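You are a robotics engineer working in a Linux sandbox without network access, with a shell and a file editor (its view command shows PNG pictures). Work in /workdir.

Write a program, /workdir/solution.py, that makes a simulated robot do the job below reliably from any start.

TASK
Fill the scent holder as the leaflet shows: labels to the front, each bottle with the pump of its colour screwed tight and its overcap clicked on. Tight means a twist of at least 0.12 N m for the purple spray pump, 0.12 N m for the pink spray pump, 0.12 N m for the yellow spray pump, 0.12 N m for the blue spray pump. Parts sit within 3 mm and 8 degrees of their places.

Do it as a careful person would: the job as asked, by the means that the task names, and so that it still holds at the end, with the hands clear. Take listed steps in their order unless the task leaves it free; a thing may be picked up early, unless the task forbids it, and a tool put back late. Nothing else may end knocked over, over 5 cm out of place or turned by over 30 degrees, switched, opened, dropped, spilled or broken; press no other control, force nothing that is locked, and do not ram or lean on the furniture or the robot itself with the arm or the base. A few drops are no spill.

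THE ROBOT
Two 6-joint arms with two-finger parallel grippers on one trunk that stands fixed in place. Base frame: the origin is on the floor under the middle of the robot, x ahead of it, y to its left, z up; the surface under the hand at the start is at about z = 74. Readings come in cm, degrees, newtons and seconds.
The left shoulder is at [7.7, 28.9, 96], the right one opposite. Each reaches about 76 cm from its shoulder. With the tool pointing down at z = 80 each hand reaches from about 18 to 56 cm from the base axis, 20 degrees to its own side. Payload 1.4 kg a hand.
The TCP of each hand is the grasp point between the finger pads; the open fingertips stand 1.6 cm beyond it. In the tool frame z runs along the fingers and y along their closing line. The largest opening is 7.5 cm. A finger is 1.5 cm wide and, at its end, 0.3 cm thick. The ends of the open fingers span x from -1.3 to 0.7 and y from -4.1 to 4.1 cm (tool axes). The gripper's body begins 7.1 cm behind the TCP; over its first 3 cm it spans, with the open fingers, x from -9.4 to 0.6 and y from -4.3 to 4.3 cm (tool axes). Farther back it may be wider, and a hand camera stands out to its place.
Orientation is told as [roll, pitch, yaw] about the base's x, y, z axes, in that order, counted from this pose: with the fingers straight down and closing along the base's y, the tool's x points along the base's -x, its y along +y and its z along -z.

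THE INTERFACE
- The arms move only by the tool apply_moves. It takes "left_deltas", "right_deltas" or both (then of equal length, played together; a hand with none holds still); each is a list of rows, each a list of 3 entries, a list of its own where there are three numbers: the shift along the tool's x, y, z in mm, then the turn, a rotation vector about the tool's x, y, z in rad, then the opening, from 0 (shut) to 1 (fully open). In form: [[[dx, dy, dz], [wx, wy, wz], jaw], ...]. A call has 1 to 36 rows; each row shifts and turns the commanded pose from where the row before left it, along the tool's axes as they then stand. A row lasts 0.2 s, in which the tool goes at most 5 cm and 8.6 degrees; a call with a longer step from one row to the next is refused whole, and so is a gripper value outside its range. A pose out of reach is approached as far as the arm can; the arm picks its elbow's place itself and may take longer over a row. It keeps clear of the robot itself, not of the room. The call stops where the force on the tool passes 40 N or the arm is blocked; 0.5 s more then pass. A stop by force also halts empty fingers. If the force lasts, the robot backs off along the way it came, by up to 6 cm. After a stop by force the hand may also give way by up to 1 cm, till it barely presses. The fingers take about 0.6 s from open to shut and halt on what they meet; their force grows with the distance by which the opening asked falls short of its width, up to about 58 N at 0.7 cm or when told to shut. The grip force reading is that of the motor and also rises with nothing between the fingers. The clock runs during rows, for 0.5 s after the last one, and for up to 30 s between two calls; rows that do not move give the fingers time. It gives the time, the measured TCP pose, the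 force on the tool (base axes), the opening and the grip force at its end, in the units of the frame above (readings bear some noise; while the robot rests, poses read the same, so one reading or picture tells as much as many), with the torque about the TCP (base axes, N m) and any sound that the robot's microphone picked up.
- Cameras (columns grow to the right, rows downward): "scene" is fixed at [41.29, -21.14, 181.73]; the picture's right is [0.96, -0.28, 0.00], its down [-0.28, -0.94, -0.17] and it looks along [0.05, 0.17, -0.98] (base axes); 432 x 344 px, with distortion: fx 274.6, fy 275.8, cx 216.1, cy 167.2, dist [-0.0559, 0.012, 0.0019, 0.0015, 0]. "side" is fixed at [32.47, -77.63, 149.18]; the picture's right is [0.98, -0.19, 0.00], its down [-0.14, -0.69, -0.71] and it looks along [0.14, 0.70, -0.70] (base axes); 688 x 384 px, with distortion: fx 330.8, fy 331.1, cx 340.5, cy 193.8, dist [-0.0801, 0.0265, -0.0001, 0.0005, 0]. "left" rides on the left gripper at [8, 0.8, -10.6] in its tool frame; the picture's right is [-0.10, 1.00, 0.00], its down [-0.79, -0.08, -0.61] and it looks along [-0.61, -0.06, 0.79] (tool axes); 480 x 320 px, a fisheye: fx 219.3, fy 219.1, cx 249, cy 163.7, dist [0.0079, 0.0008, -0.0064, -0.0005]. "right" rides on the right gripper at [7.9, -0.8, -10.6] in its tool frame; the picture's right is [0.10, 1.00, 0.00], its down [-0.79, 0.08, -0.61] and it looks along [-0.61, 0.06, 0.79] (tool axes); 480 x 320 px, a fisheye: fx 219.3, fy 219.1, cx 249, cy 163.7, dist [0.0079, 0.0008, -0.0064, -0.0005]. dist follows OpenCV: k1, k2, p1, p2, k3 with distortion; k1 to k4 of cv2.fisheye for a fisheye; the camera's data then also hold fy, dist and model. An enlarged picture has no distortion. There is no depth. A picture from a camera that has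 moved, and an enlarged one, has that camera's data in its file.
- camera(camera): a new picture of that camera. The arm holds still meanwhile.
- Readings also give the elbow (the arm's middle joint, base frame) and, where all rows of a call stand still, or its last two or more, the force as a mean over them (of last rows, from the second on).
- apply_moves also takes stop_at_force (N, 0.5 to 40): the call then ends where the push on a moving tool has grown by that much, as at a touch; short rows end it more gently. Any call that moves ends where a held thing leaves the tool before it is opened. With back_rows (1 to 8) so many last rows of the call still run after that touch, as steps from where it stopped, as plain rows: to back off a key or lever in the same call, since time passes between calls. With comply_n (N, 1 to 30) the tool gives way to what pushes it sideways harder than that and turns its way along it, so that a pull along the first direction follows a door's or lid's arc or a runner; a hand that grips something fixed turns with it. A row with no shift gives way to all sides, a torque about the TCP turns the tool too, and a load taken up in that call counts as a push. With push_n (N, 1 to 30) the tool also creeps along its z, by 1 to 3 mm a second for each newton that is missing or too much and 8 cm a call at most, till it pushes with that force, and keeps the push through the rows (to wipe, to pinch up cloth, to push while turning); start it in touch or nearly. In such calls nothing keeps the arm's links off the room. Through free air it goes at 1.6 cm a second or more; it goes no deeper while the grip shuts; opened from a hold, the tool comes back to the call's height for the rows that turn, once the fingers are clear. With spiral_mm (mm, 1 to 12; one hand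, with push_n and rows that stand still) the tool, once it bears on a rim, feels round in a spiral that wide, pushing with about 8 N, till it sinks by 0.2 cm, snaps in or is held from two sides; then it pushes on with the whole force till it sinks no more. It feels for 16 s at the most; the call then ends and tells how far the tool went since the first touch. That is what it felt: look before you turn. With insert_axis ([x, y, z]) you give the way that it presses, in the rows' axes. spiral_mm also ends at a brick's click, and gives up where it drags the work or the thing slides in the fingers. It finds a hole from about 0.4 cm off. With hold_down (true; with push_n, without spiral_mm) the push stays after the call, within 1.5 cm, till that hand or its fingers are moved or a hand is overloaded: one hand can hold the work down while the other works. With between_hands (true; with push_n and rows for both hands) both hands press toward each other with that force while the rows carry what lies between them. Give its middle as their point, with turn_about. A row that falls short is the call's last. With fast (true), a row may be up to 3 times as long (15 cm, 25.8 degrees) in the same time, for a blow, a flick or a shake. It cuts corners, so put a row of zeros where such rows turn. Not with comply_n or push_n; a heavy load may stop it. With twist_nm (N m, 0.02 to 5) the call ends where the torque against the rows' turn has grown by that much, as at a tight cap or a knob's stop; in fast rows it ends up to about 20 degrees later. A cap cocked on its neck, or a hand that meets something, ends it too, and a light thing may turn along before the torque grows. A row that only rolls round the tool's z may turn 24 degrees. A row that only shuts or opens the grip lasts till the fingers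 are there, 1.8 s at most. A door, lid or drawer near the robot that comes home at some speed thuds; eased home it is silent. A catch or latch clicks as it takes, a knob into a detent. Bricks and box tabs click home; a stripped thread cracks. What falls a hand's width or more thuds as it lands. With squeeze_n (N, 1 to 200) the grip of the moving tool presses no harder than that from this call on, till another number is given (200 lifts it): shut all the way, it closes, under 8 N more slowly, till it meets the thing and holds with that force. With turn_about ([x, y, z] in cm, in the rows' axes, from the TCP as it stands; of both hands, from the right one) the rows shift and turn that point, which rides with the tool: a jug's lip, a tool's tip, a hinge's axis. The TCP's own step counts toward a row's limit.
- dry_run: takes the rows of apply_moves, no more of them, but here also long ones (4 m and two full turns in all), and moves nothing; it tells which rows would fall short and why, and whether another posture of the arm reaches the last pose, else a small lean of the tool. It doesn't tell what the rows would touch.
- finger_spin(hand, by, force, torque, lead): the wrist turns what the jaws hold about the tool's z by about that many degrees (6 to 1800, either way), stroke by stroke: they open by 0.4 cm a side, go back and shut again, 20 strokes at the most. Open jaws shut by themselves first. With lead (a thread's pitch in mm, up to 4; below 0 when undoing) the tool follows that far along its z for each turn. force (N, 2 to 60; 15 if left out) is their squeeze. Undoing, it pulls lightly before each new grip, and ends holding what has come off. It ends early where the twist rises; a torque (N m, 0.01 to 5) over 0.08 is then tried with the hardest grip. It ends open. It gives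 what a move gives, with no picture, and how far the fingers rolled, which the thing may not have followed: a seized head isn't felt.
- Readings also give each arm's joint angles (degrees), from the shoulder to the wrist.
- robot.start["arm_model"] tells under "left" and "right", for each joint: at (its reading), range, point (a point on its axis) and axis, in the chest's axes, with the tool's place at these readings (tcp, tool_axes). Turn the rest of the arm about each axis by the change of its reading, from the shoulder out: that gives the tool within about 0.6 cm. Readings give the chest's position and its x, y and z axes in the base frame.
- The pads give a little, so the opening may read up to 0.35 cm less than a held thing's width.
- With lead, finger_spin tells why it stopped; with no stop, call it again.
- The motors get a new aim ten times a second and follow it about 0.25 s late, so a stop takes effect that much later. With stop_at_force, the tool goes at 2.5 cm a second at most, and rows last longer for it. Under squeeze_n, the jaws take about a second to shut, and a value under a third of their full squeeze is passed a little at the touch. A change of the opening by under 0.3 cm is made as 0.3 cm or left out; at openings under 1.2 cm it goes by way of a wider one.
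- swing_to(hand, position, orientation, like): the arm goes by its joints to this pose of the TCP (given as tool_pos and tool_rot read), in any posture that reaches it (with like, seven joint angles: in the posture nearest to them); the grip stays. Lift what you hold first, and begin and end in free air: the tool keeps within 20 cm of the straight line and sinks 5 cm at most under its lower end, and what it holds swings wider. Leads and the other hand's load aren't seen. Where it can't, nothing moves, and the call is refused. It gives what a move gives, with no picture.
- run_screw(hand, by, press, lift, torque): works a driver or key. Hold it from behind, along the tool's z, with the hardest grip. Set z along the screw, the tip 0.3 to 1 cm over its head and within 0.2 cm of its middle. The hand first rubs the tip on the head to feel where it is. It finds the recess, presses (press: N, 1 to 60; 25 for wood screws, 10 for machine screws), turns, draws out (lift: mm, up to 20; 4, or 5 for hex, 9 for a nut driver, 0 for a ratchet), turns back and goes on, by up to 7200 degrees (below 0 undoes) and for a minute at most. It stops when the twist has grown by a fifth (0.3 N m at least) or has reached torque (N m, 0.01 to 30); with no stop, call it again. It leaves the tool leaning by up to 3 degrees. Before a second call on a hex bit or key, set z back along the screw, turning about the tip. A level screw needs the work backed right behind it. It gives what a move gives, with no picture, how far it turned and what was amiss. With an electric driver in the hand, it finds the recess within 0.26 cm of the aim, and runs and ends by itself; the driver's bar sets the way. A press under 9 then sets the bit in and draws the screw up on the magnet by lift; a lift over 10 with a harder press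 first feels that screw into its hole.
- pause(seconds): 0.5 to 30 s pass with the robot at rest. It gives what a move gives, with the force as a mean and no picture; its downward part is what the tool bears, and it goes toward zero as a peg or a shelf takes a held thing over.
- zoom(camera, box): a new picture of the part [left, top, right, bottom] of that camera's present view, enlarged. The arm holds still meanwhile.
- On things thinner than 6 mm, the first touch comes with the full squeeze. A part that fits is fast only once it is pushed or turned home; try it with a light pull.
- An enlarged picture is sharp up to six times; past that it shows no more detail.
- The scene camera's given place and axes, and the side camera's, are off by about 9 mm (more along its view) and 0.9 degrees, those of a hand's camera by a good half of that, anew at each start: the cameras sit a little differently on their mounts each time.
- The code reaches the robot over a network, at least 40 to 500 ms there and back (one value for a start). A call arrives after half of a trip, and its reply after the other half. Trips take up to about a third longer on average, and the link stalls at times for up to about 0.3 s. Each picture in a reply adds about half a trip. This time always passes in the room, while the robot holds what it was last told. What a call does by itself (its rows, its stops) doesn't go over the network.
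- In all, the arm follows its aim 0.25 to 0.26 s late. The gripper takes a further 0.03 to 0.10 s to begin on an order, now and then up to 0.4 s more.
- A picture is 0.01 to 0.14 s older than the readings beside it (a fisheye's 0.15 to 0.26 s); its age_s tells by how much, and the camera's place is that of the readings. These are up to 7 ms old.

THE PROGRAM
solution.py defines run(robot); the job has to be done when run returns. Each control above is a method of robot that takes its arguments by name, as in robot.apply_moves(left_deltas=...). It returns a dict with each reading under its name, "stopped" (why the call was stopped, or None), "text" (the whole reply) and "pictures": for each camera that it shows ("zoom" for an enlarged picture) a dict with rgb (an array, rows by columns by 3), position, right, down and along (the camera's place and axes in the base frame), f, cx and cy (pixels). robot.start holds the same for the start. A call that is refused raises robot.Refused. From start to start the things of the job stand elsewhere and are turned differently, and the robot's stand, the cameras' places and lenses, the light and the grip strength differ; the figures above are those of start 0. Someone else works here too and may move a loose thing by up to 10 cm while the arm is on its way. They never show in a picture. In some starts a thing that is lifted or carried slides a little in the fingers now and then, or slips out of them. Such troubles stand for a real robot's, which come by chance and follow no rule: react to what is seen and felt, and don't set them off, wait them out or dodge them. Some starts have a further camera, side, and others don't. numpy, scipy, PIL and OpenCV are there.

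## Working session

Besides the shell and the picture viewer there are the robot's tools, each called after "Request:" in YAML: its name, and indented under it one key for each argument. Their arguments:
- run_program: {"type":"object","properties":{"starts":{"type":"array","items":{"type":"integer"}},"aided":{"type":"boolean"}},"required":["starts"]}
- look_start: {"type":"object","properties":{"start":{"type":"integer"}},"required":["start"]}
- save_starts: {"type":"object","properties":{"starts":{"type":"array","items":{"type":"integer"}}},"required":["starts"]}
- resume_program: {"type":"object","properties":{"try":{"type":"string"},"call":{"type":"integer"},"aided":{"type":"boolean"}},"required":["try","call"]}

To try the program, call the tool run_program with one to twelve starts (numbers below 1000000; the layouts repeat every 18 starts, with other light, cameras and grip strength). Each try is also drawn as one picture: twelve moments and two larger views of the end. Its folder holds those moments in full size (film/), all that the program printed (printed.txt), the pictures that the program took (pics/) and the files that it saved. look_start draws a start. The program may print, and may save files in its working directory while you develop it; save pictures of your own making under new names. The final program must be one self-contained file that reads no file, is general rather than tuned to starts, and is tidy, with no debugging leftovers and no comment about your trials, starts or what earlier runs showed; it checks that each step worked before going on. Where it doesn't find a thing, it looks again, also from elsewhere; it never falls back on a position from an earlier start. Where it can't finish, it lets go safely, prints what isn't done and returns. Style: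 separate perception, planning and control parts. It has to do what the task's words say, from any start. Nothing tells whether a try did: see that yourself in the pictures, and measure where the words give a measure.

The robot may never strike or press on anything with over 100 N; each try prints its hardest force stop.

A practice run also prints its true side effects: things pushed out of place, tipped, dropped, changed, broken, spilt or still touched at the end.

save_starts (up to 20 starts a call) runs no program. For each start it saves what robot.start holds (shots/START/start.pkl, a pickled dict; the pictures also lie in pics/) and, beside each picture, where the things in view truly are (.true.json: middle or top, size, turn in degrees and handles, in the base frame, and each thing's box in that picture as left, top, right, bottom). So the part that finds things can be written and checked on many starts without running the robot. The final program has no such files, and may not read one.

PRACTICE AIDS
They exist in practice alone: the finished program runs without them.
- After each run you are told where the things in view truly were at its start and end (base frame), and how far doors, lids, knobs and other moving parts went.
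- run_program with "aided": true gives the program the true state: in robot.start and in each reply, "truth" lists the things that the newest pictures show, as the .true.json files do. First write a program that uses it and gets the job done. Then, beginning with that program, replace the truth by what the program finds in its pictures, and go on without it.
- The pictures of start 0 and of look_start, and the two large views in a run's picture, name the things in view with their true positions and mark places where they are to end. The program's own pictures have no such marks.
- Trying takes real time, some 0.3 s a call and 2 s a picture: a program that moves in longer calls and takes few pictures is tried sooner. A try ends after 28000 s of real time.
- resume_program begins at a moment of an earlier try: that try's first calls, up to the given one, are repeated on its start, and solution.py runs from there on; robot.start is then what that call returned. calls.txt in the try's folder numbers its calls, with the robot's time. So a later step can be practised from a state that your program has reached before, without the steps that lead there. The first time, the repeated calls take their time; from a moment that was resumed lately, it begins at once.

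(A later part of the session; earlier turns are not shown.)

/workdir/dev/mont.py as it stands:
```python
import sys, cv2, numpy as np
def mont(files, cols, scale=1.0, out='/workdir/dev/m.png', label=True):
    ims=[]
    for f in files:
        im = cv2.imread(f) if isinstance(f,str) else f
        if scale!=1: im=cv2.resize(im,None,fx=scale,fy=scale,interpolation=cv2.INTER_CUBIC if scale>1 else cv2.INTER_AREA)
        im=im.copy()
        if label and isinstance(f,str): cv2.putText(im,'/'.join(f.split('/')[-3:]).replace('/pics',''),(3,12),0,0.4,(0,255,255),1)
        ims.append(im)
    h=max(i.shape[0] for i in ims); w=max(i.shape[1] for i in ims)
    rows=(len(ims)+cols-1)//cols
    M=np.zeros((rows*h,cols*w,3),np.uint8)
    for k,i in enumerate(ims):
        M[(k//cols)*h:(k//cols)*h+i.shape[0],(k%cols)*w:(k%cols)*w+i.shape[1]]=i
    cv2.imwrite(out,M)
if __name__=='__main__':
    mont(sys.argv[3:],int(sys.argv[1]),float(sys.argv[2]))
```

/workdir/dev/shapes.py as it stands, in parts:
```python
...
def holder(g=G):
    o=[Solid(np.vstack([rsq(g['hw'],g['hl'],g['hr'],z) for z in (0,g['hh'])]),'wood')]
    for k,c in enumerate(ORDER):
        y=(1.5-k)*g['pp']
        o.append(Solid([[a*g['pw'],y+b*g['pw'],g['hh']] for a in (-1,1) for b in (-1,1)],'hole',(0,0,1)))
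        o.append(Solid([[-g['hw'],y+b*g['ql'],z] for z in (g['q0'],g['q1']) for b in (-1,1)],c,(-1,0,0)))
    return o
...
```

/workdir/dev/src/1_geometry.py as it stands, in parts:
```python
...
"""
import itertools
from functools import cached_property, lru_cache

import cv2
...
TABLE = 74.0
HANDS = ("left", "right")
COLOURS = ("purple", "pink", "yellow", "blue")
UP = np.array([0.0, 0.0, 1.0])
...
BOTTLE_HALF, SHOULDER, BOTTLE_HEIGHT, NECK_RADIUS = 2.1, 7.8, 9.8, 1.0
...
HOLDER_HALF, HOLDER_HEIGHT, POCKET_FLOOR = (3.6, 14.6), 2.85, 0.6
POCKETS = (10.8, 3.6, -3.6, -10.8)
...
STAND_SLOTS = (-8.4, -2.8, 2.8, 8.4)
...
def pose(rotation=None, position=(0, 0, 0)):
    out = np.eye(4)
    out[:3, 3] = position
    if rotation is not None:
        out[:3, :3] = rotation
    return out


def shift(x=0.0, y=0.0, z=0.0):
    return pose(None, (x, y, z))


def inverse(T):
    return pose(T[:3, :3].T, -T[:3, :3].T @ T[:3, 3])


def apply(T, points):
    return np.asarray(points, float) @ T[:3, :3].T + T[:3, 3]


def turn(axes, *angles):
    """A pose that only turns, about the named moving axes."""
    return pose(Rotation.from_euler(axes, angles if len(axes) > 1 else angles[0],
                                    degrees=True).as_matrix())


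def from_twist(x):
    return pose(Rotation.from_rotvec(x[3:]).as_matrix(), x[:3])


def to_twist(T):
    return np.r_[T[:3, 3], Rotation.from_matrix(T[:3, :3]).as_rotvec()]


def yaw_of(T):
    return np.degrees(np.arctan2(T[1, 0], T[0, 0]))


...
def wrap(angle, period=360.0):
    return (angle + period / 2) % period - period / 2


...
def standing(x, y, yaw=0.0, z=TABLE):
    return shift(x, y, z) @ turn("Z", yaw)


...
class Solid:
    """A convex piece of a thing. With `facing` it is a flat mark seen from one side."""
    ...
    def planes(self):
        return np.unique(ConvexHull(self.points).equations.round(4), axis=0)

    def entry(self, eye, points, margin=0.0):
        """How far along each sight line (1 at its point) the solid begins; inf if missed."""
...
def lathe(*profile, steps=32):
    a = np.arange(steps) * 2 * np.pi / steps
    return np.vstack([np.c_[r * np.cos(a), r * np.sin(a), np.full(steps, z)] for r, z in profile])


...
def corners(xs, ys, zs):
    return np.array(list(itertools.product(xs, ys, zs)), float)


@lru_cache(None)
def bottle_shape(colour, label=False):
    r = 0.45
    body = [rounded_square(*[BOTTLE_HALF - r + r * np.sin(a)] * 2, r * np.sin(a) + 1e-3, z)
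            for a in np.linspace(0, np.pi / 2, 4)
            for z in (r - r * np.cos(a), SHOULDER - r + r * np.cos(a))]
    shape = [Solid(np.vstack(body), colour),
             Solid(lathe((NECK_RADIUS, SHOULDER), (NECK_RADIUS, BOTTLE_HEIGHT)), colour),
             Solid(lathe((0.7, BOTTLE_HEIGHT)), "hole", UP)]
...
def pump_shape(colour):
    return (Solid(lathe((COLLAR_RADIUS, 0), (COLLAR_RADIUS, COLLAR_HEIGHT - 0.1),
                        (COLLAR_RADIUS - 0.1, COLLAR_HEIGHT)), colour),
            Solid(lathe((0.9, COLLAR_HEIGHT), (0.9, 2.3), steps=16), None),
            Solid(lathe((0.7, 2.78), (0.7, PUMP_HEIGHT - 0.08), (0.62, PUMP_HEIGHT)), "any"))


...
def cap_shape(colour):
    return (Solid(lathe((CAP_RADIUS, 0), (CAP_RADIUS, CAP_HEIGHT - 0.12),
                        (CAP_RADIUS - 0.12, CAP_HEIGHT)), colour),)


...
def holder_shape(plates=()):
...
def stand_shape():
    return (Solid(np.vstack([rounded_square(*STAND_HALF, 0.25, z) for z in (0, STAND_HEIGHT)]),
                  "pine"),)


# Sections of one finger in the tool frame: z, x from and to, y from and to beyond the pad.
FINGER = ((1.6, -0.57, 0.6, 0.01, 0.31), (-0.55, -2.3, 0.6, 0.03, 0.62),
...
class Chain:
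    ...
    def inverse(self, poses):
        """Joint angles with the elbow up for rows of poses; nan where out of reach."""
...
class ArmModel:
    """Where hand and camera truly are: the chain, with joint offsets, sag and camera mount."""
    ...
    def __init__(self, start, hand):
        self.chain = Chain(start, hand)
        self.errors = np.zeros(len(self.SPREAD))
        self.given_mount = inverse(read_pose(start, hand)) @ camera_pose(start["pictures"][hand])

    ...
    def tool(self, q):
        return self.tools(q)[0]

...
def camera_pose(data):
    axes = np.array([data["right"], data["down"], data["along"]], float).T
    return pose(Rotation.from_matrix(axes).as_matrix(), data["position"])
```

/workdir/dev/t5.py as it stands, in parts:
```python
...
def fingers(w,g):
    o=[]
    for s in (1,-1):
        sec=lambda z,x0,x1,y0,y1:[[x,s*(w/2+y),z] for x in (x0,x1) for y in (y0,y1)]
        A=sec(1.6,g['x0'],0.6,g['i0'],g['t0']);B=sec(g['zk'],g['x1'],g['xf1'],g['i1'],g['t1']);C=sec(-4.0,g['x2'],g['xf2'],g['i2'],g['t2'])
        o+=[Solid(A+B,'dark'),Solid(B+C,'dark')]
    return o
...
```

```bash
cd /workdir/dev; python3 - <<'E'
import re
s=open('src/1_geometry.py').read()
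s=s.replace('''        return np.unique(ConvexHull(self.points).equations.round(4), axis=0)
''','''        if len(self.points) <= 12:
            return np.unique(ConvexHull(self.points).equations.round(4), axis=0)
        normals = np.vstack([lathe((1, 0), steps=16), UP, -UP])
        return np.c_[normals, -(self.points @ normals.T).max(0)]

    def gap(self, points):
        """How far these points lie outside the solid, at the least."""
        return (points @ self.planes[:, :3].T + self.planes[:, 3]).max(-1)
''')
s=s.replace('''# Sections of one finger''','''@lru_cache(None)
def leaflet_shape():
    board = np.vstack([corners([0], (-21, 21), [0]), corners([14.8], (-21, 21), [26.4])])
    return (Solid(np.vstack([board, board + [0.3, 0, 0]]), "print"),
            Solid(np.vstack([board + [0.5, 0, 0], corners([19.3], (-21, 21), [0])]), None))


# Sections of one finger''')
s=s.replace('''def yaw_of(T):''','''def adjoint(T):
    """Carries a twist given in the frame T over into T's parent frame."""
    rotation = T[:3, :3]
    return np.block([[rotation, np.cross(T[:3, 3], rotation.T).T], [np.zeros((3, 3)), rotation]])


def yaw_of(T):''')
s=s.replace('''import itertools
from functools''','''import itertools
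from collections import namedtuple
from functools''')
open('src/1_geometry.py','w').write(s)
E
cat > src/2_perception.py <<'E'


# ======================================================================================
# Perception
# ======================================================================================

TABLE_COLOUR = np.array([0.66, 0.64, 0.54])
# Hue, its tolerance and the least saturation of each paint.
PAINTS = {"purple": (272, 28, 0.16), "pink": (345, 20, 0.18), "yellow": (48.5, 9, 0.38),
          "blue": (211, 9, 0.42), "walnut": (25, 13, 0.3), "pine": (32, 9, 0.35)}

Body = namedtuple("Body", "shape pose")
Edge = namedtuple("Edge", "points pixels normals paint gloss")
Fit = namedtuple("Fit", "pose score frame information")


def ramp(value, width):
    return np.clip(0.5 + value / width, 0, 1)


class Picture:
    """A white-balanced picture without distortion, with the pose of its camera."""

    def __init__(self, rgb, focal, centre, camera):
        self.rgb = cv2.GaussianBlur(np.float32(rgb), (0, 0), 0.7)
        self.focal, self.centre, self.camera = focal, np.array(centre), camera
        self.size = np.array(rgb.shape[1::-1])
        self.masks = {}

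    @property
    def eye(self):
        return self.camera[:3, 3]

    @cached_property
    def hsv(self):
        return cv2.split(cv2.cvtColor(cv2.GaussianBlur(self.rgb, (0, 0), 0.8), cv2.COLOR_RGB2HSV))

    def local(self, points):
        return (points - self.eye) @ self.camera[:3, :3]

    def pixels(self, points):
        local = self.local(points)
        return self.centre + self.focal * local[..., :2] / np.maximum(local[..., 2:], 0.5)

    def holds(self, pixels, margin=1):
        return ((pixels > margin) & (pixels < self.size - 1 - margin)).all(-1)

    def read(self, image, pixels):
        x, y = np.moveaxis(np.clip(pixels + 0.5, 0, self.size - 1).astype(int), -1, 0)
        return image[y, x]

    def mask(self, paint):
        """How much each pixel looks like this paint, from 0 to 1."""
        if paint not in self.masks:
            hue, saturation, value = self.hsv
            if paint in PAINTS:
                middle, width, least = PAINTS[paint]
                mask = (ramp(width - abs(wrap(hue - middle)), 0.6 * width)
                        * ramp(saturation - least, 0.14) * ramp(value - 0.07, 0.05))
            elif paint == "white":
                mask = ramp(0.17 - saturation, 0.1) * ramp(value - 0.3, 0.1)
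            elif paint == "dark":
                mask = ramp(0.3 - value, 0.1) * ramp(0.3 - saturation, 0.15)
            else:
                detail = abs(value - cv2.GaussianBlur(value, (0, 0), 3)) / (value + 0.05)
                mask = (ramp(cv2.blur(np.minimum(detail, 0.1), (21, 21)) - 0.012, 0.016)
                        * ramp(0.25 - saturation, 0.15) * ramp(value - 0.3, 0.1))
            self.masks[paint] = np.float32(mask)
        return self.masks[paint]

    def hidden(self, points, bodies, margin=0.1):
        """Which of these points lie behind one of the bodies."""
        out = np.zeros(len(points), bool)
        for solid, T in self.in_line(points, bodies):
            back = inverse(T)
            out |= solid.entry(apply(back, self.eye), apply(back, points), margin) < 0.995
        return out

    def in_line(self, points, bodies):
        """The solids, with their poses, that lie near a sight line to these points."""
        lines = points - self.eye
        lines /= np.linalg.norm(lines, axis=1, keepdims=True)
        for body in bodies:
            for solid in body.shape:
                toward = apply(body.pose, solid.middle) - self.eye
                aside = toward @ toward - (lines @ toward).max(initial=0) ** 2
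                if solid.facing is None and aside < (solid.radius + 0.6) ** 2:
                    yield solid, body.pose


class Cameras:
    """Takes pictures. The caller tells where the camera truly is."""

    def __init__(self, robot):
        self.robot = robot
        self.lenses = robot.start["pictures"]
        self.gains = {name: self.white_balance(name) for name in self.lenses}

    def size(self, name):
        return np.array(self.lenses[name]["rgb"].shape[1::-1])

    def lens_pixels(self, name, camera, points):
        """Where points fall in the camera's own, distorted picture."""
        lens, local = self.lenses[name], apply(inverse(camera), points)
        k = lens["dist"]
        radius = np.hypot(local[:, 0], local[:, 1]) + 1e-9
        angle = np.arctan2(radius, local[:, 2])
        if lens["model"] == "fisheye":
            bent = angle * np.polyval([*k[::-1], 1], np.minimum(angle, 1.3) ** 2)
        else:
            slope = np.tan(np.minimum(angle, 1.1))
            bent = slope * (1 + k[0] * slope ** 2 + k[1] * slope ** 4)
        return [lens["cx"], lens["cy"]] + local[:, :2] * (lens["f"] * bent / radius)[:, None]

    def white_balance(self, name):
        lens = self.lenses[name]
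        table = corners(np.arange(28, 62), np.arange(-50, 50), [TABLE])
        pixels = self.lens_pixels(name, camera_pose(lens), table).round().astype(int)
        x, y = pixels[((pixels > 0) & (pixels < self.size(name))).all(1)].T
        colours = lens["rgb"][y, x].astype(float)
        bright = colours[colours.sum(1) >= np.percentile(colours.sum(1), 45)]
        return TABLE_COLOUR / np.median(bright, 0)

    def zoom(self, name, camera, low, high):
        box = [float(v) for v in (*low, *high)]
        data = self.robot.zoom(camera=name, box=box)["pictures"]["zoom"]
        return Picture(data["rgb"] * self.gains[name], data["f"], (data["cx"], data["cy"]), camera)

    def close_up(self, name, camera, points):
        """An enlarged picture of these points, or of as many as are in view."""
        size = self.size(name)
        pixels = np.clip(self.lens_pixels(name, camera, points), 0, size)
        aspect = size.min() if name in HANDS else size
        span = np.clip((np.ptp(pixels, axis=0) + 8) / aspect, 0.25 if name in HANDS else 0.17, 1)
        span = span.max() * aspect
        low = np.clip((pixels.min(0) + pixels.max(0) - span) / 2, 0, size - span)
        return self.zoom(name, camera, low, low + span)

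    def overview(self, name, camera):
        """A wide picture; that of a fixed camera is pieced together from enlarged ones."""
        size = self.size(name)
        if name in HANDS:
            low = (size - size.min()) / 2
            return self.zoom(name, camera, low, size - low)
        focal, centre, span = 3 * self.lenses[name]["f"], 1.5 * size, size * 0.355
        canvas = np.zeros((*(3 * size[::-1]), 3), np.float32)
        for place in itertools.product((0, 0.5, 1), repeat=2):
            low = place * (size - span)
            tile = self.zoom(name, camera, low, low + span)
            scale = focal / tile.focal
            warp = np.c_[scale * np.eye(2), centre - scale * tile.centre]
            cv2.warpAffine(tile.rgb, warp, canvas.shape[1::-1], canvas,
                           borderMode=cv2.BORDER_TRANSPARENT)
        return Picture(canvas, focal, centre, camera)


def silhouette(picture, points, spacing=5):
    """Points along the outline of a convex solid, with the outward normals in the picture."""
    depth = picture.local(points)[:, 2]
    pixels = picture.pixels(points)
    first = cv2.convexHull(np.float32(pixels), returnPoints=False).ravel()
    second = np.roll(first, -1)
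    sides = pixels[second] - pixels[first]
    lengths = np.linalg.norm(sides, axis=1) + 1e-9
    ends = np.r_[0, np.cumsum(lengths)]
    steps = np.arange(spacing / 2, ends[-1], max(spacing, ends[-1] / 1500))
    side = np.searchsorted(ends, steps) - 1
    part = (steps - ends[side]) / lengths[side]
    a, b = first[side], second[side]
    near, far = np.maximum(depth[a], 0.5), np.maximum(depth[b], 0.5)
    part = (part * near / (part * near + (1 - part) * far))[:, None]
    normals = sides[side, ::-1] * [1, -1] / lengths[side, None]
    normals *= np.sign(((pixels[a] - pixels[first].mean(0)) * normals).sum())
    found = points[a] * (1 - part) + points[b] * part
    keep = picture.holds(picture.pixels(found), 4) & (np.minimum(near, far) > 1)
    return found[keep], normals[keep]


def visible_edges(picture, body, others):
    """The parts of the body's outlines that should show in the picture."""
    edges, eye = [], apply(inverse(body.pose), picture.eye)
    for solid in body.shape:
        toward = eye - solid.middle
        flat = solid.facing is not None
        if solid.paint is None or flat and toward @ solid.facing < 0.15 * np.linalg.norm(toward):
            continue
        points, normals = silhouette(picture, apply(body.pose, solid.points))
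        pixel_size = picture.local(points)[:, 2:] / picture.focal
        outward = 3 * pixel_size * normals @ picture.camera[:3, :2].T
        keep = np.ones(len(points), bool)
        own = Body([other for other in body.shape if other is not solid], body.pose)
        for other, T in picture.in_line(points, [own, *others]):
            back = inverse(T)
            start, is_own = apply(back, picture.eye), T is body.pose
            if flat and is_own:
                keep &= other.entry(start, apply(back, points), -0.05) > 0.995
                continue
            outside, inside = (other.entry(start, apply(back, points + sign * outward),
                                           0.0 if is_own else 0.1) for sign in (1, -1))
            keep &= inside > 0.995
            keep &= outside == np.inf if other.paint == solid.paint else is_own | (outside > 0.99)
        if keep.any():
            gloss = 0.2 / pixel_size.mean() if solid.paint in COLOURS and not flat else 0
            edges.append(Edge(apply(inverse(body.pose), points[keep]),
                              picture.pixels(points[keep]), normals[keep], solid.paint, gloss))
    return edges


def find_edge(picture, edge, reach):
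    """Searches across an expected edge: the offsets in pixels, and how sure each is."""
    fine = 2 if reach <= 6 else 1
    across = np.arange(-reach - 13, reach + 6.01, 1 / fine)
    places = np.float32(edge.pixels[:, None] + edge.normals[:, None] * across[None, :, None])
    along = np.float32(edge.normals[:, None, ::-1] * [1, -1])

    def profile(image):
        return sum(cv2.remap(image, places + step * along, None, cv2.INTER_LINEAR,
                             borderMode=cv2.BORDER_REPLICATE) for step in (-1.2, 0, 1.2)) / 3

    def beside(values, sign):
        return sum(np.roll(values, -sign * step * fine, 1) for step in (2, 3, 4)) / 3

    colours = profile(picture.rgb)
    change = np.roll(colours, -fine, 1) - np.roll(colours, fine, 1)
    strength = np.linalg.norm(change, axis=2)
    if edge.paint == "hole":
        inner, outer = beside(colours.sum(2), -1), beside(colours.sum(2), 1)
        strength = np.maximum(change.sum(2), 0) / 1.7
        weight = np.clip(4 * (outer - inner) / (outer + 0.05), 0, 1)
    elif edge.paint in ("any", "print"):
        weight = np.ones_like(strength)
    else:
        paint = profile(picture.mask(edge.paint))
        inner, band = beside(paint, -1), int(min(edge.gloss, 8) * fine)
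        if band > 1:
            inner = 0.4 * inner + 0.6 * maximum_filter1d(inner, band, 1, origin=(band - 1) // 2)
        weight = np.clip(1.3 * inner, 0, 1) * (1 - 0.85 * beside(paint, 1))
    peak = (strength >= np.roll(strength, 1, 1)) & (strength >= np.roll(strength, -1, 1))
    merit = (np.sqrt(strength) * weight * peak * (abs(across) <= reach)
             * np.exp(-0.5 * (across / (1.2 * reach)) ** 2))
    rows, best = np.arange(len(merit)), np.clip(merit.argmax(1), 1, len(across) - 2)
    before, top, after = (strength[rows, best + step] for step in (-1, 0, 1))
    between = np.clip(0.5 * (before - after) / (before - 2 * top + after - 1e-9), -0.5, 0.5)
    sure = ramp(top - 0.035, 0.04) * ramp(weight[rows, best] - 0.4, 0.5) * (merit[rows, best] > 0)
    return across[best] + between / fine, sure


def fit(picture, body, spread, others=(), reach=0.5, frame=None):
    """Moves a body so that its outlines meet the picture's edges.

    `spread` tells how far it may be off (cm and degrees) in `frame`, by default the base's
    axes at its middle. `reach` (cm) is how far edges are first looked for.
    """
    middle = apply(body.pose, body.shape[0].middle)
    frame = shift(*middle) if frame is None else frame
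    anchor = inverse(frame) @ body.pose
    prior = np.diag(np.r_[spread[:3], np.radians(spread[3:])] ** -2.0)
    first = np.clip(reach * picture.focal / np.linalg.norm(middle - picture.eye), 4, 48)
    x, T = np.zeros(6), body.pose
    for pixels in [first / 2 ** k for k in range(4) if first / 2 ** k > 3.5] + [3, 3]:
        edges = visible_edges(picture, Body(body.shape, T), others)
        if sum(len(edge.points) for edge in edges) < 8:
            return Fit(body.pose, 0.0, frame, np.zeros((6, 6)))
        offsets, sure = np.hstack([find_edge(picture, edge, round(pixels)) for edge in edges])
        points, seen, normals = (np.vstack([edge[k] for edge in edges]) for k in range(3))
        seen = seen + normals * offsets[:, None]
        for step in range(4):
            placed = apply(T, points)
            local = picture.local(placed)
            misses = ((seen - picture.pixels(placed)) * normals).sum(1)
            scale = max(0.7, pixels / (2 + 2 * step))
            weights = sure / (1 + (misses / scale) ** 2) ** 2 / (6 * scale ** 2)
            slope = np.c_[normals, -(normals * local[:, :2]).sum(1) / local[:, 2]]
            slope = slope * picture.focal / local[:, 2:] @ picture.camera[:3, :3].T @ frame[:3, :3]
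            jacobian = np.c_[slope, np.cross(apply(inverse(frame), placed) - x[:3], slope)]
            information = jacobian.T @ (jacobian * weights[:, None])
            x += np.linalg.solve(information + prior, jacobian.T @ (weights * misses) - prior @ x)
            T = frame @ from_twist(x) @ anchor
    score = np.mean(np.minimum(2 * sure, 1) * (abs(misses) < 1.8))
    return Fit(T, score, frame, information)


def coverage(picture, shape, poses, others=()):
    """For each pose: how well the shape's paint fills its outline and ends there."""
    solid = shape[0]
    mask = picture.mask(solid.paint)
    middles = poses[:, :3, :3] @ solid.middle + poses[:, :3, 3]
    depths = picture.local(middles)[:, 2]
    near_paint = picture.read(cv2.blur(mask, (15, 15)), picture.pixels(middles)) > 0.1
    chosen = np.nonzero(near_paint & (depths > 3) & picture.holds(picture.pixels(middles)))[0]
    scores = np.zeros(len(poses))
    if not len(chosen):
        return scores

    screen = np.full(mask.shape, np.inf, np.float32)
    for body in others:
        for other in body.shape:
            points = apply(body.pose, other.points)
            depth = picture.local(points)[:, 2]
            if depth.min() > 1 and (other.facing is None or other.paint == solid.paint):
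                layer = np.full_like(screen, np.inf)
                cv2.fillConvexPoly(layer, cv2.convexHull(np.int32(picture.pixels(points))),
                                   0.0 if other.paint == solid.paint else float(depth.mean()))
                screen = np.minimum(screen, layer)

    ways = lathe((1, 0), steps=16)[:, :2]
    tips = np.unique((solid.points @ corners(*[(-1, -0.4, 0, 0.4, 1)] * 3).T).argmax(0))
    hull = picture.pixels(solid.points[tips] @ poses[chosen, :3, :3].transpose(0, 2, 1)
                          + poses[chosen, None, :3, 3])
    rim = np.take_along_axis(hull, (hull @ ways.T).argmax(1)[..., None], 1)
    sides = np.roll(rim, -1, 1) - rim
    lengths = np.tile(np.linalg.norm(sides, axis=2), 3)
    rim = np.hstack([rim + part * sides for part in (1 / 6, 1 / 2, 5 / 6)])
    outward = np.tile(ways + np.roll(ways, -1, 0), (3, 1)) / 2
    band = (np.clip(0.12 * solid.radius, 0.35, 1.2) * picture.focal / depths[chosen])[:, None, None]
    centre = picture.pixels(middles[chosen])[:, None]

    def mean(pixels):
        shown = lengths * (picture.holds(pixels)
                           & (picture.read(screen, pixels) > depths[chosen, None]))
        return ((picture.read(mask, pixels) * shown).sum(1) / (shown.sum(1) + 1e-6),
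                shown.sum(1) / (lengths.sum(1) + 1e-6))

    inner = [mean(pixels) for pixels in (rim - 0.8 * band * outward, 0.3 * centre + 0.7 * rim,
                                         0.65 * centre + 0.35 * rim)]
    filled, shown = np.mean(inner, 0)
    scores[chosen] = (filled - mean(rim + band * outward)[0]) * ramp(shown - 0.35, 0.4)
    return scores


def search(picture, shape, poses, spread, others=(), tries=3):
    """The best fit that begins at one of these poses; its score is 0 if there is none."""
    scores = coverage(picture, shape, poses, others)
    middles = poses[:, :3, :3] @ shape[0].middle + poses[:, :3, 3]
    best = Fit(None, 0.0, None, None)
    for _ in range(tries):
        k = scores.argmax()
        if scores[k] < 0.15:
            break
        reach = np.clip(0.1 * shape[0].radius, 0.4, 1.5)
        found = fit(picture, Body(shape, poses[k]), spread, others, reach)
        filled = max(scores[k], coverage(picture, shape, found.pose[None], others)[0])
        found = found._replace(score=np.sqrt(found.score * filled))
        best = max(best, found, key=lambda result: result.score)
        alike = np.einsum("nij,ij->n", poses[:, :3, :3], poses[k, :3, :3]) > 2.85
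        scores[alike & (np.linalg.norm(middles - middles[k], axis=1) < 1.5)] = 0
    return best


def grid(xs, ys, yaws=(0,), rest=np.eye(4)):
    """Poses on the table: a thing resting in this way at every place and yaw."""
    turned = np.array([standing(0, 0, yaw) @ rest for yaw in yaws])
    places = corners(xs, ys, [0])
    poses = np.repeat(turned, len(places), 0)
    poses[:, :3, 3] += np.tile(places, (len(turned), 1))
    return poses


def paint_share(picture, points, paint, others):
    """How much these points show the paint, and the share of them that is in sight."""
    pixels = picture.pixels(points)
    shown = picture.holds(pixels) & ~picture.hidden(points, others)
    share = picture.read(picture.mask(paint), pixels[shown]).mean() if shown.any() else 0.0
    return share, shown.mean()


def label_evidence(picture, colour, T, others):
    """For the bottle's four faces, the label's first: above 0 speaks for a label there."""
    evidence = np.zeros(4)
    for k in range(4):
        face = T @ turn("Z", 90 * k) @ shift(y=-BOTTLE_HALF)
        toward = picture.eye - apply(face, (0, 0, 4.5))
        facing = -face[:3, 1] @ toward / np.linalg.norm(toward)
        across = np.linspace(-1.2, 1.2, 7)
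        middle = apply(face, corners(across, [0], np.linspace(3, 5.4, 7)))
        frame = apply(face, corners(across, [0], (0.8, 1.2, 6.9, 7.2)))
        plain, shown = paint_share(picture, middle, colour, others)
        border, border_shown = paint_share(picture, frame, colour, others)
        trust = ramp(facing - 0.3, 0.3) * ramp(shown - 0.45, 0.4) * (border_shown > 0.2)
        evidence[k] = trust * (8 * np.clip(border - plain - 0.2, 0, 0.7) - 5 * ramp(plain - 0.7, 0.3))
    return evidence


def read_plates(picture, holder, others):
    """How much each name plate of the holder shows each colour."""
    shares = np.zeros((len(POCKETS), len(COLOURS)))
    for row, y in zip(shares, POCKETS):
        plate = corners([-HOLDER_HALF[0] - 0.2], y + np.linspace(-2.6, 2.6, 14), (0.6, 1.4, 2.2))
        row[:] = [np.prod(paint_share(picture, apply(holder, plate), colour, others))
                  for colour in COLOURS]
    return shares


class Calibration:
    """Finds the errors of arms and cameras, and the holder's pose, from sightings of both."""

    FIXED_SPREAD = np.r_[0.7, 0.7, 1.2, np.radians([0.7] * 3)]
    ARM_NOISE = np.diag(np.r_[[0.05] * 3, np.radians([0.1] * 3)] ** 2)
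    Sighting = namedtuple("Sighting", "camera joints of_holder seen frame weight")

    def __init__(self, start):
        self.models = {hand: ArmModel(start, hand) for hand in HANDS}
        self.given = {name: camera_pose(data) for name, data in start["pictures"].items()
                      if name not in HANDS}
        self.errors = {name: np.zeros(6) for name in self.given}
        self.holder = None
        self.sightings = []

    def camera(self, name, joints=None):
        if name in HANDS:
            return self.models[name].tool(joints) @ self.models[name].mount
        return self.given[name] @ from_twist(self.errors[name])

    def add(self, name, joints, picture, found, of_holder=True):
        """Notes a fit of the holder, or else of the camera's own fingers."""
        back = inverse(picture.camera)
        frame = back @ found.frame
        noise = adjoint(inverse(frame)) @ self.ARM_NOISE @ adjoint(inverse(frame)).T
        spread = 4 * np.linalg.inv(found.information + 1e-3 * np.eye(6))
        weight = np.linalg.cholesky(np.linalg.inv(spread + noise * of_holder)).T
        self.sightings.append(
            self.Sighting(name, joints, of_holder, back @ found.pose, frame, weight))

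    def solve(self):
        first = np.r_[self.holder[:2, 3], yaw_of(self.holder)]
        parts = [self.models[hand].errors for hand in HANDS] + list(self.errors.values())
        spreads = np.hstack([ArmModel.SPREAD] * 2 + [self.FIXED_SPREAD] * len(self.errors))
        ends = np.cumsum([len(part) for part in parts])

        def misses(x):
            for part, values in zip(parts, np.split(x[3:] * spreads, ends)):
                part[:] = values
            self.holder = standing(*x[:3])
            out = [x[3:]]
            for sight in self.sightings:
                expected = (inverse(self.camera(sight.camera, sight.joints)) @ self.holder
                            if sight.of_holder else inverse(self.models[sight.camera].mount))
                miss = sight.weight @ to_twist(
                    inverse(sight.frame) @ expected @ inverse(sight.seen) @ sight.frame)
                out.append(miss / (1 + miss @ miss / 25) ** 0.25)
            return np.hstack(out)

        start = np.r_[first, np.hstack(parts) / spreads]
        misses(least_squares(misses, start, diff_step=1e-4, max_nfev=8, xtol=1e-4).x)
E
cat > lib.py <<'E'
import glob,sys,types
def load(upto=9):
    m=types.ModuleType('sol'); sys.modules['sol']=m
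    src=''.join(open(f).read() for f in sorted(glob.glob('/workdir/dev/src/[1-%d]_*.py'%upto)))
    open('/workdir/dev/_all.py','w').write(src)
    exec(compile(src,'/workdir/dev/_all.py','exec'),m.__dict__); return m
def overlay(S,pic,bodies,others=(),flip=False,scale=1):
    import cv2,numpy as np
    im=np.clip(pic.rgb[...,::-1]*255,0,255).astype(np.uint8).copy()
    for b in bodies:
        for e in S.visible_edges(pic,b,[o for o in others if o is not b]):
            off,q=S.find_edge(pic,e,3)
            for x,f,s in zip(e.pixels,off,q):
                ok=s>.3 and abs(f)<1.8
                cv2.circle(im,tuple(int(round(v)) for v in x),0 if ok else 1,(0,255,0) if ok else (0,0,255),-1)
    return im[::-1,::-1] if flip else im
E
cat > t6.py <<'E'
from lib import *; S=load(2); globals().update({k:v for k,v in S.__dict__.items() if not k.startswith('__')})
import pickle,time,json
from mont import mont
class R:
    def __init__(s,L): s.start=L['start']; s.t=iter(L['tiles'])
    def zoom(s,camera,box): return dict(pictures=dict(zoom=next(s.t)))
ims=[]
for s in range(9):
    L=pickle.load(open(f'../runs/009_start{s}/log.pkl','rb')); cams=Cameras(R(L)); t=time.time()
    pic=cams.overview('scene',camera_pose(L['raw'])); known=[]; out=[]
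    sp=[2,2,.1,.3,.3,15]
    def go(n,shape,poses):
        t=time.time(); f=search(pic,shape,poses,sp,known); out.append('%s %.2f(%.1fs)'%(n,f.score,time.time()-t))
        if f.score>0: known.append(Body(shape,f.pose))
        return f
    go('hold',holder_shape(),grid(np.arange(36,62,1.),np.arange(-20,20,1.),np.arange(-12,13,4)))
    go('leaf',leaflet_shape(),grid(np.arange(52,86,1.5),np.arange(-35,35,2.),np.arange(-35,36,5)))
    st=go('stand',stand_shape(),grid(np.arange(28,76,1.),np.arange(-60,20,1.),np.arange(0,180,8)))
    for c in COLOURS:
        go('b',bottle_shape(c),grid(np.arange(24,80,.7),np.arange(-60,60,.7),np.arange(0,90,18)))
        go('p',pump_shape(c),np.array([st.pose@shift(x,0,7.4) for x in STAND_SLOTS]))
        go('c',cap_shape(c),grid(np.arange(24,80,.5),np.arange(-60,60,.5)))
    print(s,' '.join(out)); ims.append(overlay(S,pic,known,known))
mont(ims[:6],3,0.5)
E
python3 - < t6.py
```

```text
0 hold 1.00(0.2s) leaf 0.57(0.2s) stand 0.92(0.3s) b 0.83(0.1s) p 0.68(0.0s) c 0.84(0.1s) b 0.93(0.1s) p 0.73(0.0s) c 0.94(0.1s) b 0.87(0.1s) p 0.73(0.0s) c 0.84(0.1s) b 0.68(0.1s) p 0.60(0.0s) c 0.79(0.0s)
1 hold 0.87(0.1s) leaf 0.61(0.2s) stand 0.87(0.3s) b 0.60(0.1s) p 0.00(0.0s) c 0.89(0.0s) b 0.69(0.1s) p 0.00(0.0s) c 0.84(0.1s) b 0.91(0.1s) p 0.00(0.0s) c 0.93(0.1s) b 0.46(0.1s) p 0.00(0.0s) c 0.70(0.1s)
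2 hold 0.92(0.1s) leaf 0.55(0.2s) stand 0.88(0.3s) b 0.69(0.1s) p 0.00(0.0s) c 0.90(0.1s) b 0.91(0.1s) p 0.00(0.0s) c 0.91(0.1s) b 0.78(0.1s) p 0.00(0.0s) c 0.86(0.1s) b 0.64(0.1s) p 0.00(0.0s) c 0.70(0.1s)
3 hold 0.94(0.1s) leaf 0.69(0.2s) stand 0.85(0.2s) b 0.75(0.1s) p 0.00(0.0s) c 0.80(0.1s) b 0.65(0.1s) p 0.00(0.0s) c 0.80(0.1s) b 0.84(0.1s) p 0.00(0.0s) c 0.96(0.1s) b 0.53(0.1s) p 0.00(0.0s) c 0.79(0.0s)
4 hold 0.96(0.1s) leaf 0.71(0.2s) stand 0.88(0.3s) b 0.65(0.1s) p 0.00(0.0s) c 0.83(0.1s) b 0.68(0.1s) p 0.00(0.0s) c 0.79(0.1s) b 0.93(0.1s) p 0.00(0.0s) c 0.87(0.1s) b 0.62(0.1s) p 0.00(0.0s) c 0.80(0.1s)
5 hold 0.99(0.1s) leaf 0.48(0.2s) stand 0.86(0.2s) b 0.50(0.1s) p 0.00(0.0s) c 0.84(0.1s) b 0.81(0.1s) p 0.00(0.0s) c 0.96(0.1s) b 0.67(0.1s) p 0.00(0.0s) c 0.78(0.1s) b 0.46(0.1s) p 0.00(0.0s) c 0.73(0.1s)
6 hold 0.96(0.1s) leaf 0.26(0.2s) stand 0.90(0.2s) b 0.64(0.1s) p 0.00(0.0s) c 0.91(0.1s) b 0.92(0.1s) p 0.00(0.0s) c 0.99(0.1s) b 0.95(0.1s) p 0.00(0.0s) c 0.99(0.1s) b 0.86(0.1s) p 0.00(0.0s) c 0.73(0.1s)
7 hold 0.91(0.1s) leaf 0.53(0.2s) stand 0.64(0.3s) b 0.71(0.1s) p 0.00(0.0s) c 0.95(0.1s) b 0.82(0.1s) p 0.00(0.0s) c 0.98(0.1s) b 0.84(0.1s) p 0.00(0.0s) c 1.00(0.1s) b 0.74(0.1s) p 0.00(0.0s) c 0.92(0.1s)
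8 hold 0.84(0.2s) leaf 0.57(0.2s) stand 0.88(0.3s) b 0.52(0.1s) p 0.00(0.0s) c 0.91(0.0s) b 0.81(0.1s) p 0.00(0.0s) c 0.94(0.1s) b 0.88(0.1s) p 0.00(0.0s) c 0.91(0.1s) b 0.66(0.1s) p 0.00(0.0s) c 0.69(0.1s)
```

View /workdir/dev/m.png

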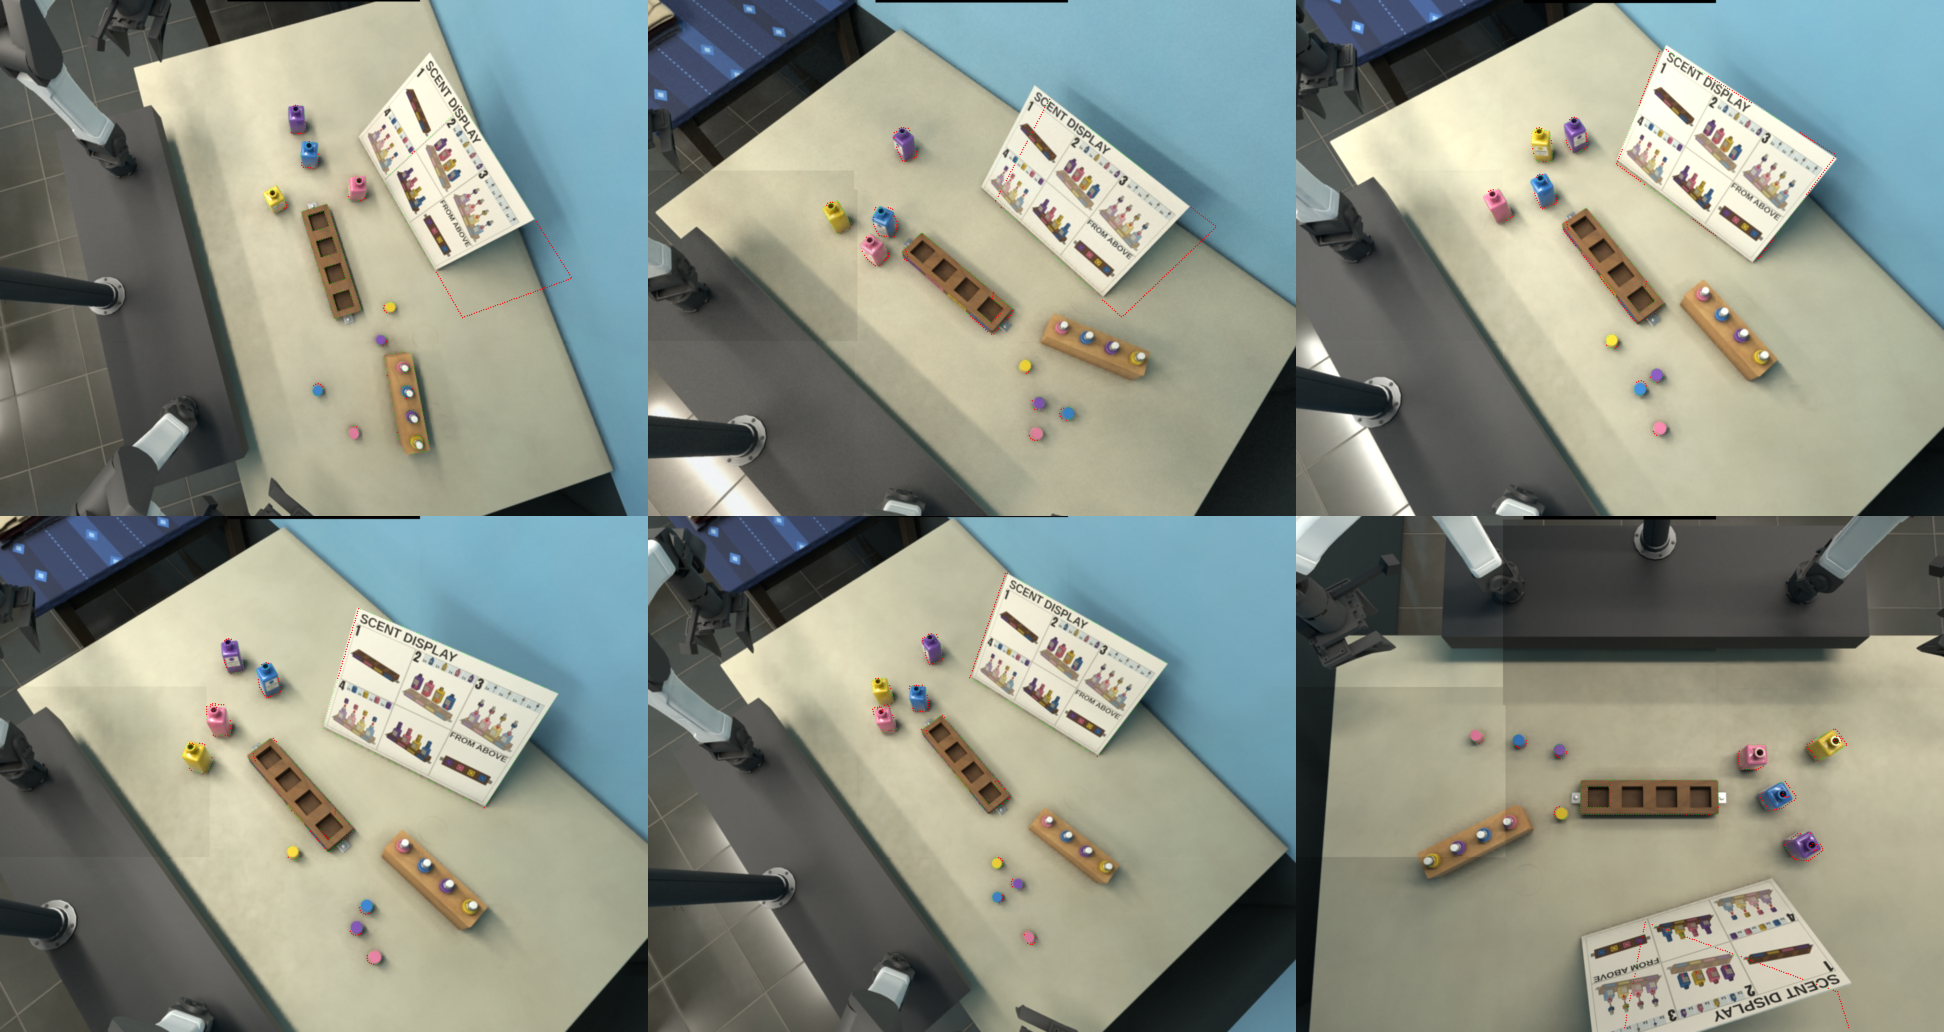

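```bash
cd /workdir/dev; cat > t7.py <<'E'
exec(open('t6.py').read().split('ims=[]')[0])
ims=[];big=[]
for s in (1,5,6,8):
    L=pickle.load(open(f'../runs/009_start{s}/log.pkl','rb')); cams=Cameras(R(L))
    pic=cams.overview('scene',camera_pose(L['raw']));sp=[2,2,.1,.3,.3,15]
    big.append(cv2.resize(cv2.cvtColor(np.uint8(pic.mask('print')*255),cv2.COLOR_GRAY2BGR),(300,240)))
    st=search(pic,stand_shape(),grid(np.arange(28,76,1.),np.arange(-60,20,1.),np.arange(0,180,8)),sp)
    P=np.array([st.pose@shift(x,0,7.4) for x in STAND_SLOTS])
    print([coverage(pic,pump_shape(c),P,[Body(stand_shape(),st.pose)]).round(2) for c in COLOURS])
    def crop(b,c,r=50):
        u=pic.pixels(apply(b.pose,b.shape[0].middle)).astype(int); sl=np.s_[u[1]-int(r*.8):u[1]+int(r*.8),u[0]-r:u[0]+r]
        ims.append(cv2.resize(overlay(S,pic,[b])[sl],(300,240),interpolation=cv2.INTER_NEAREST))
    ims.append(big[-1])
    crop(Body(stand_shape(),st.pose),'pine',120)
    for c in ('purple','blue'):
        f=search(pic,bottle_shape(c),grid(np.arange(24,80,.7),np.arange(-60,60,.7),np.arange(0,90,18)),sp); crop(Body(bottle_shape(c),f.pose),c)
    u=pic.pixels(f.pose[:3,3]+[0,0,4]).astype(int); ims.append(cv2.resize(cv2.cvtColor(np.uint8(pic.mask('blue')*255),cv2.COLOR_GRAY2BGR)[u[1]-40:u[1]+40,u[0]-50:u[0]+50],(300,240)))
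mont(ims,5)
E
python3 - < t7.py
```

```text
[array([0., 0., 0., 0.]), array([0., 0., 0., 0.]), array([0., 0., 0., 0.]), array([0., 0., 0., 0.])]
[array([0., 0., 0., 0.]), array([0., 0., 0., 0.]), array([0., 0., 0., 0.]), array([0., 0., 0., 0.])]
[array([0., 0., 0., 0.]), array([0., 0., 0., 0.]), array([0., 0., 0., 0.]), array([0., 0., 0., 0.])]
[array([0., 0., 0., 0.]), array([0., 0., 0., 0.]), array([0., 0., 0., 0.]), array([0., 0., 0., 0.])]
```

View /workdir/dev/m.png

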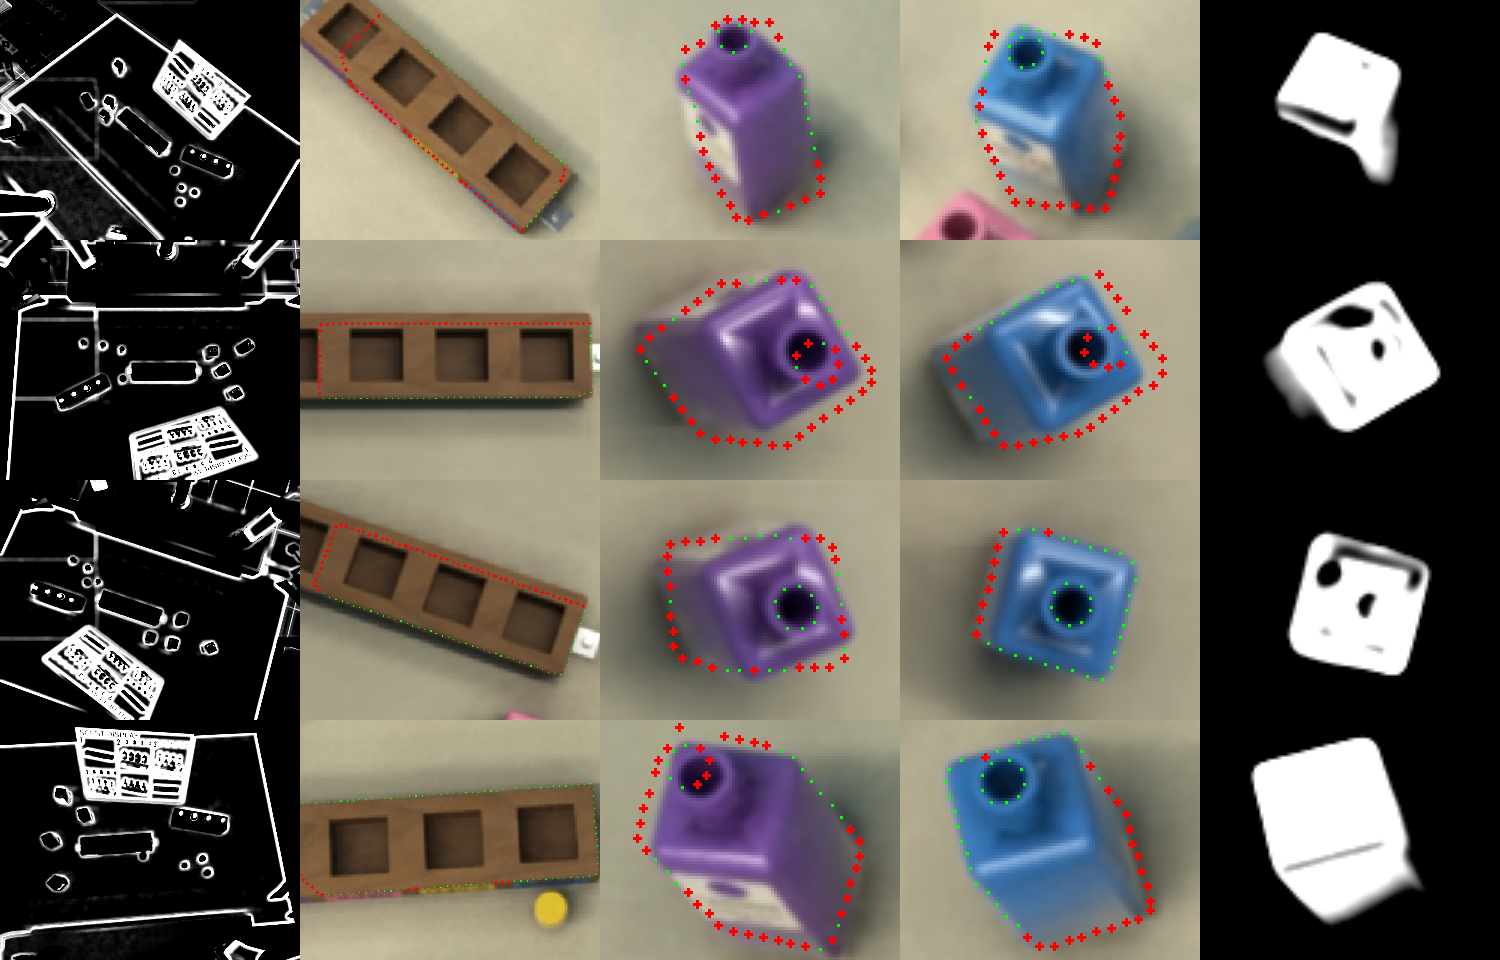

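```bash
cd /workdir/dev; python3 - <<'E'
s=open('src/1_geometry.py').read()
s=s.replace('"walnut"','"wood"').replace('"pine"','"wood"')
open('src/1_geometry.py','w').write(s)
s=open('src/2_perception.py').read()
s=s.replace('"walnut": (25, 13, 0.3), "pine": (32, 9, 0.35)}','"wood": (27, 14, 0.32)}')
s=s.replace('''                mask = (ramp(cv2.blur(np.minimum(detail, 0.1), (21, 21)) - 0.012, 0.016)
                        * ramp(0.25 - saturation, 0.15) * ramp(value - 0.3, 0.1))
''','''                mask = (ramp(cv2.blur(np.minimum(detail, 0.1), (15, 15)) - 0.012, 0.016)
                        * ramp(0.25 - saturation, 0.15) * ramp(value - 0.3, 0.1))
                mask = cv2.dilate(mask, np.ones((25, 25)))
                mask = cv2.dilate(cv2.erode(mask, np.ones((91, 91))), np.ones((51, 51)))
''')
s=s.replace('''    chosen = np.nonzero(near_paint & (depths > 3) & picture.holds(picture.pixels(middles)))[0]
    scores = np.zeros(len(poses))
''','''    chosen = np.nonzero(near_paint & (depths > 3))[0]
    chosen = chosen[~picture.hidden(middles[chosen], others, -0.5)]
    scores = np.zeros(len(poses))
''')
s=s.replace("else float(depth.mean()))","else float(depth.max()))")
open('src/2_perception.py','w').write(s)
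E
sed -i 's/mont(ims\[:6\],3,0.5)/mont([ims[i] for i in (0,1,5,6,7,8)],3,0.4)/' t6.py; python3 - < t6.py | sed 's/([0-9.]*s)//g'
```

```text
0 hold 1.00 leaf 0.86 stand 0.93 b 0.83 p 0.68 c 0.84 b 0.93 p 0.73 c 0.94 b 0.87 p 0.73 c 0.84 b 0.68 p 0.60 c 0.79
1 hold 0.88 leaf 0.64 stand 0.85 b 0.60 p 0.70 c 0.89 b 0.69 p 0.66 c 0.84 b 0.91 p 0.36 c 0.93 b 0.46 p 0.56 c 0.70
2 hold 0.93 leaf 0.79 stand 0.86 b 0.69 p 0.67 c 0.90 b 0.91 p 0.69 c 0.91 b 0.78 p 0.71 c 0.86 b 0.64 p 0.61 c 0.70
3 hold 0.89 leaf 0.82 stand 0.92 b 0.75 p 0.65 c 0.80 b 0.65 p 0.64 c 0.80 b 0.84 p 0.54 c 0.96 b 0.53 p 0.00 c 0.79
4 hold 0.96 leaf 0.81 stand 0.86 b 0.65 p 0.64 c 0.83 b 0.68 p 0.65 c 0.79 b 0.93 p 0.68 c 0.87 b 0.62 p 0.59 c 0.80
5 hold 0.99 leaf 0.76 stand 0.90 b 0.50 p 0.70 c 0.84 b 0.81 p 0.65 c 0.96 b 0.67 p 0.65 c 0.78 b 0.46 p 0.53 c 0.73
6 hold 0.96 leaf 0.68 stand 0.74 b 0.64 p 0.00 c 0.91 b 0.92 p 0.00 c 0.99 b 0.95 p 0.00 c 0.99 b 0.86 p 0.00 c 0.73
7 hold 0.91 leaf 0.86 stand 0.86 b 0.71 p 0.74 c 0.95 b 0.82 p 0.75 c 0.98 b 0.84 p 0.79 c 1.00 b 0.74 p 0.63 c 0.92
8 hold 0.85 leaf 0.75 stand 0.91 b 0.52 p 0.75 c 0.91 b 0.81 p 0.76 c 0.94 b 0.88 p 0.76 c 0.91 b 0.66 p 0.66 c 0.69
```

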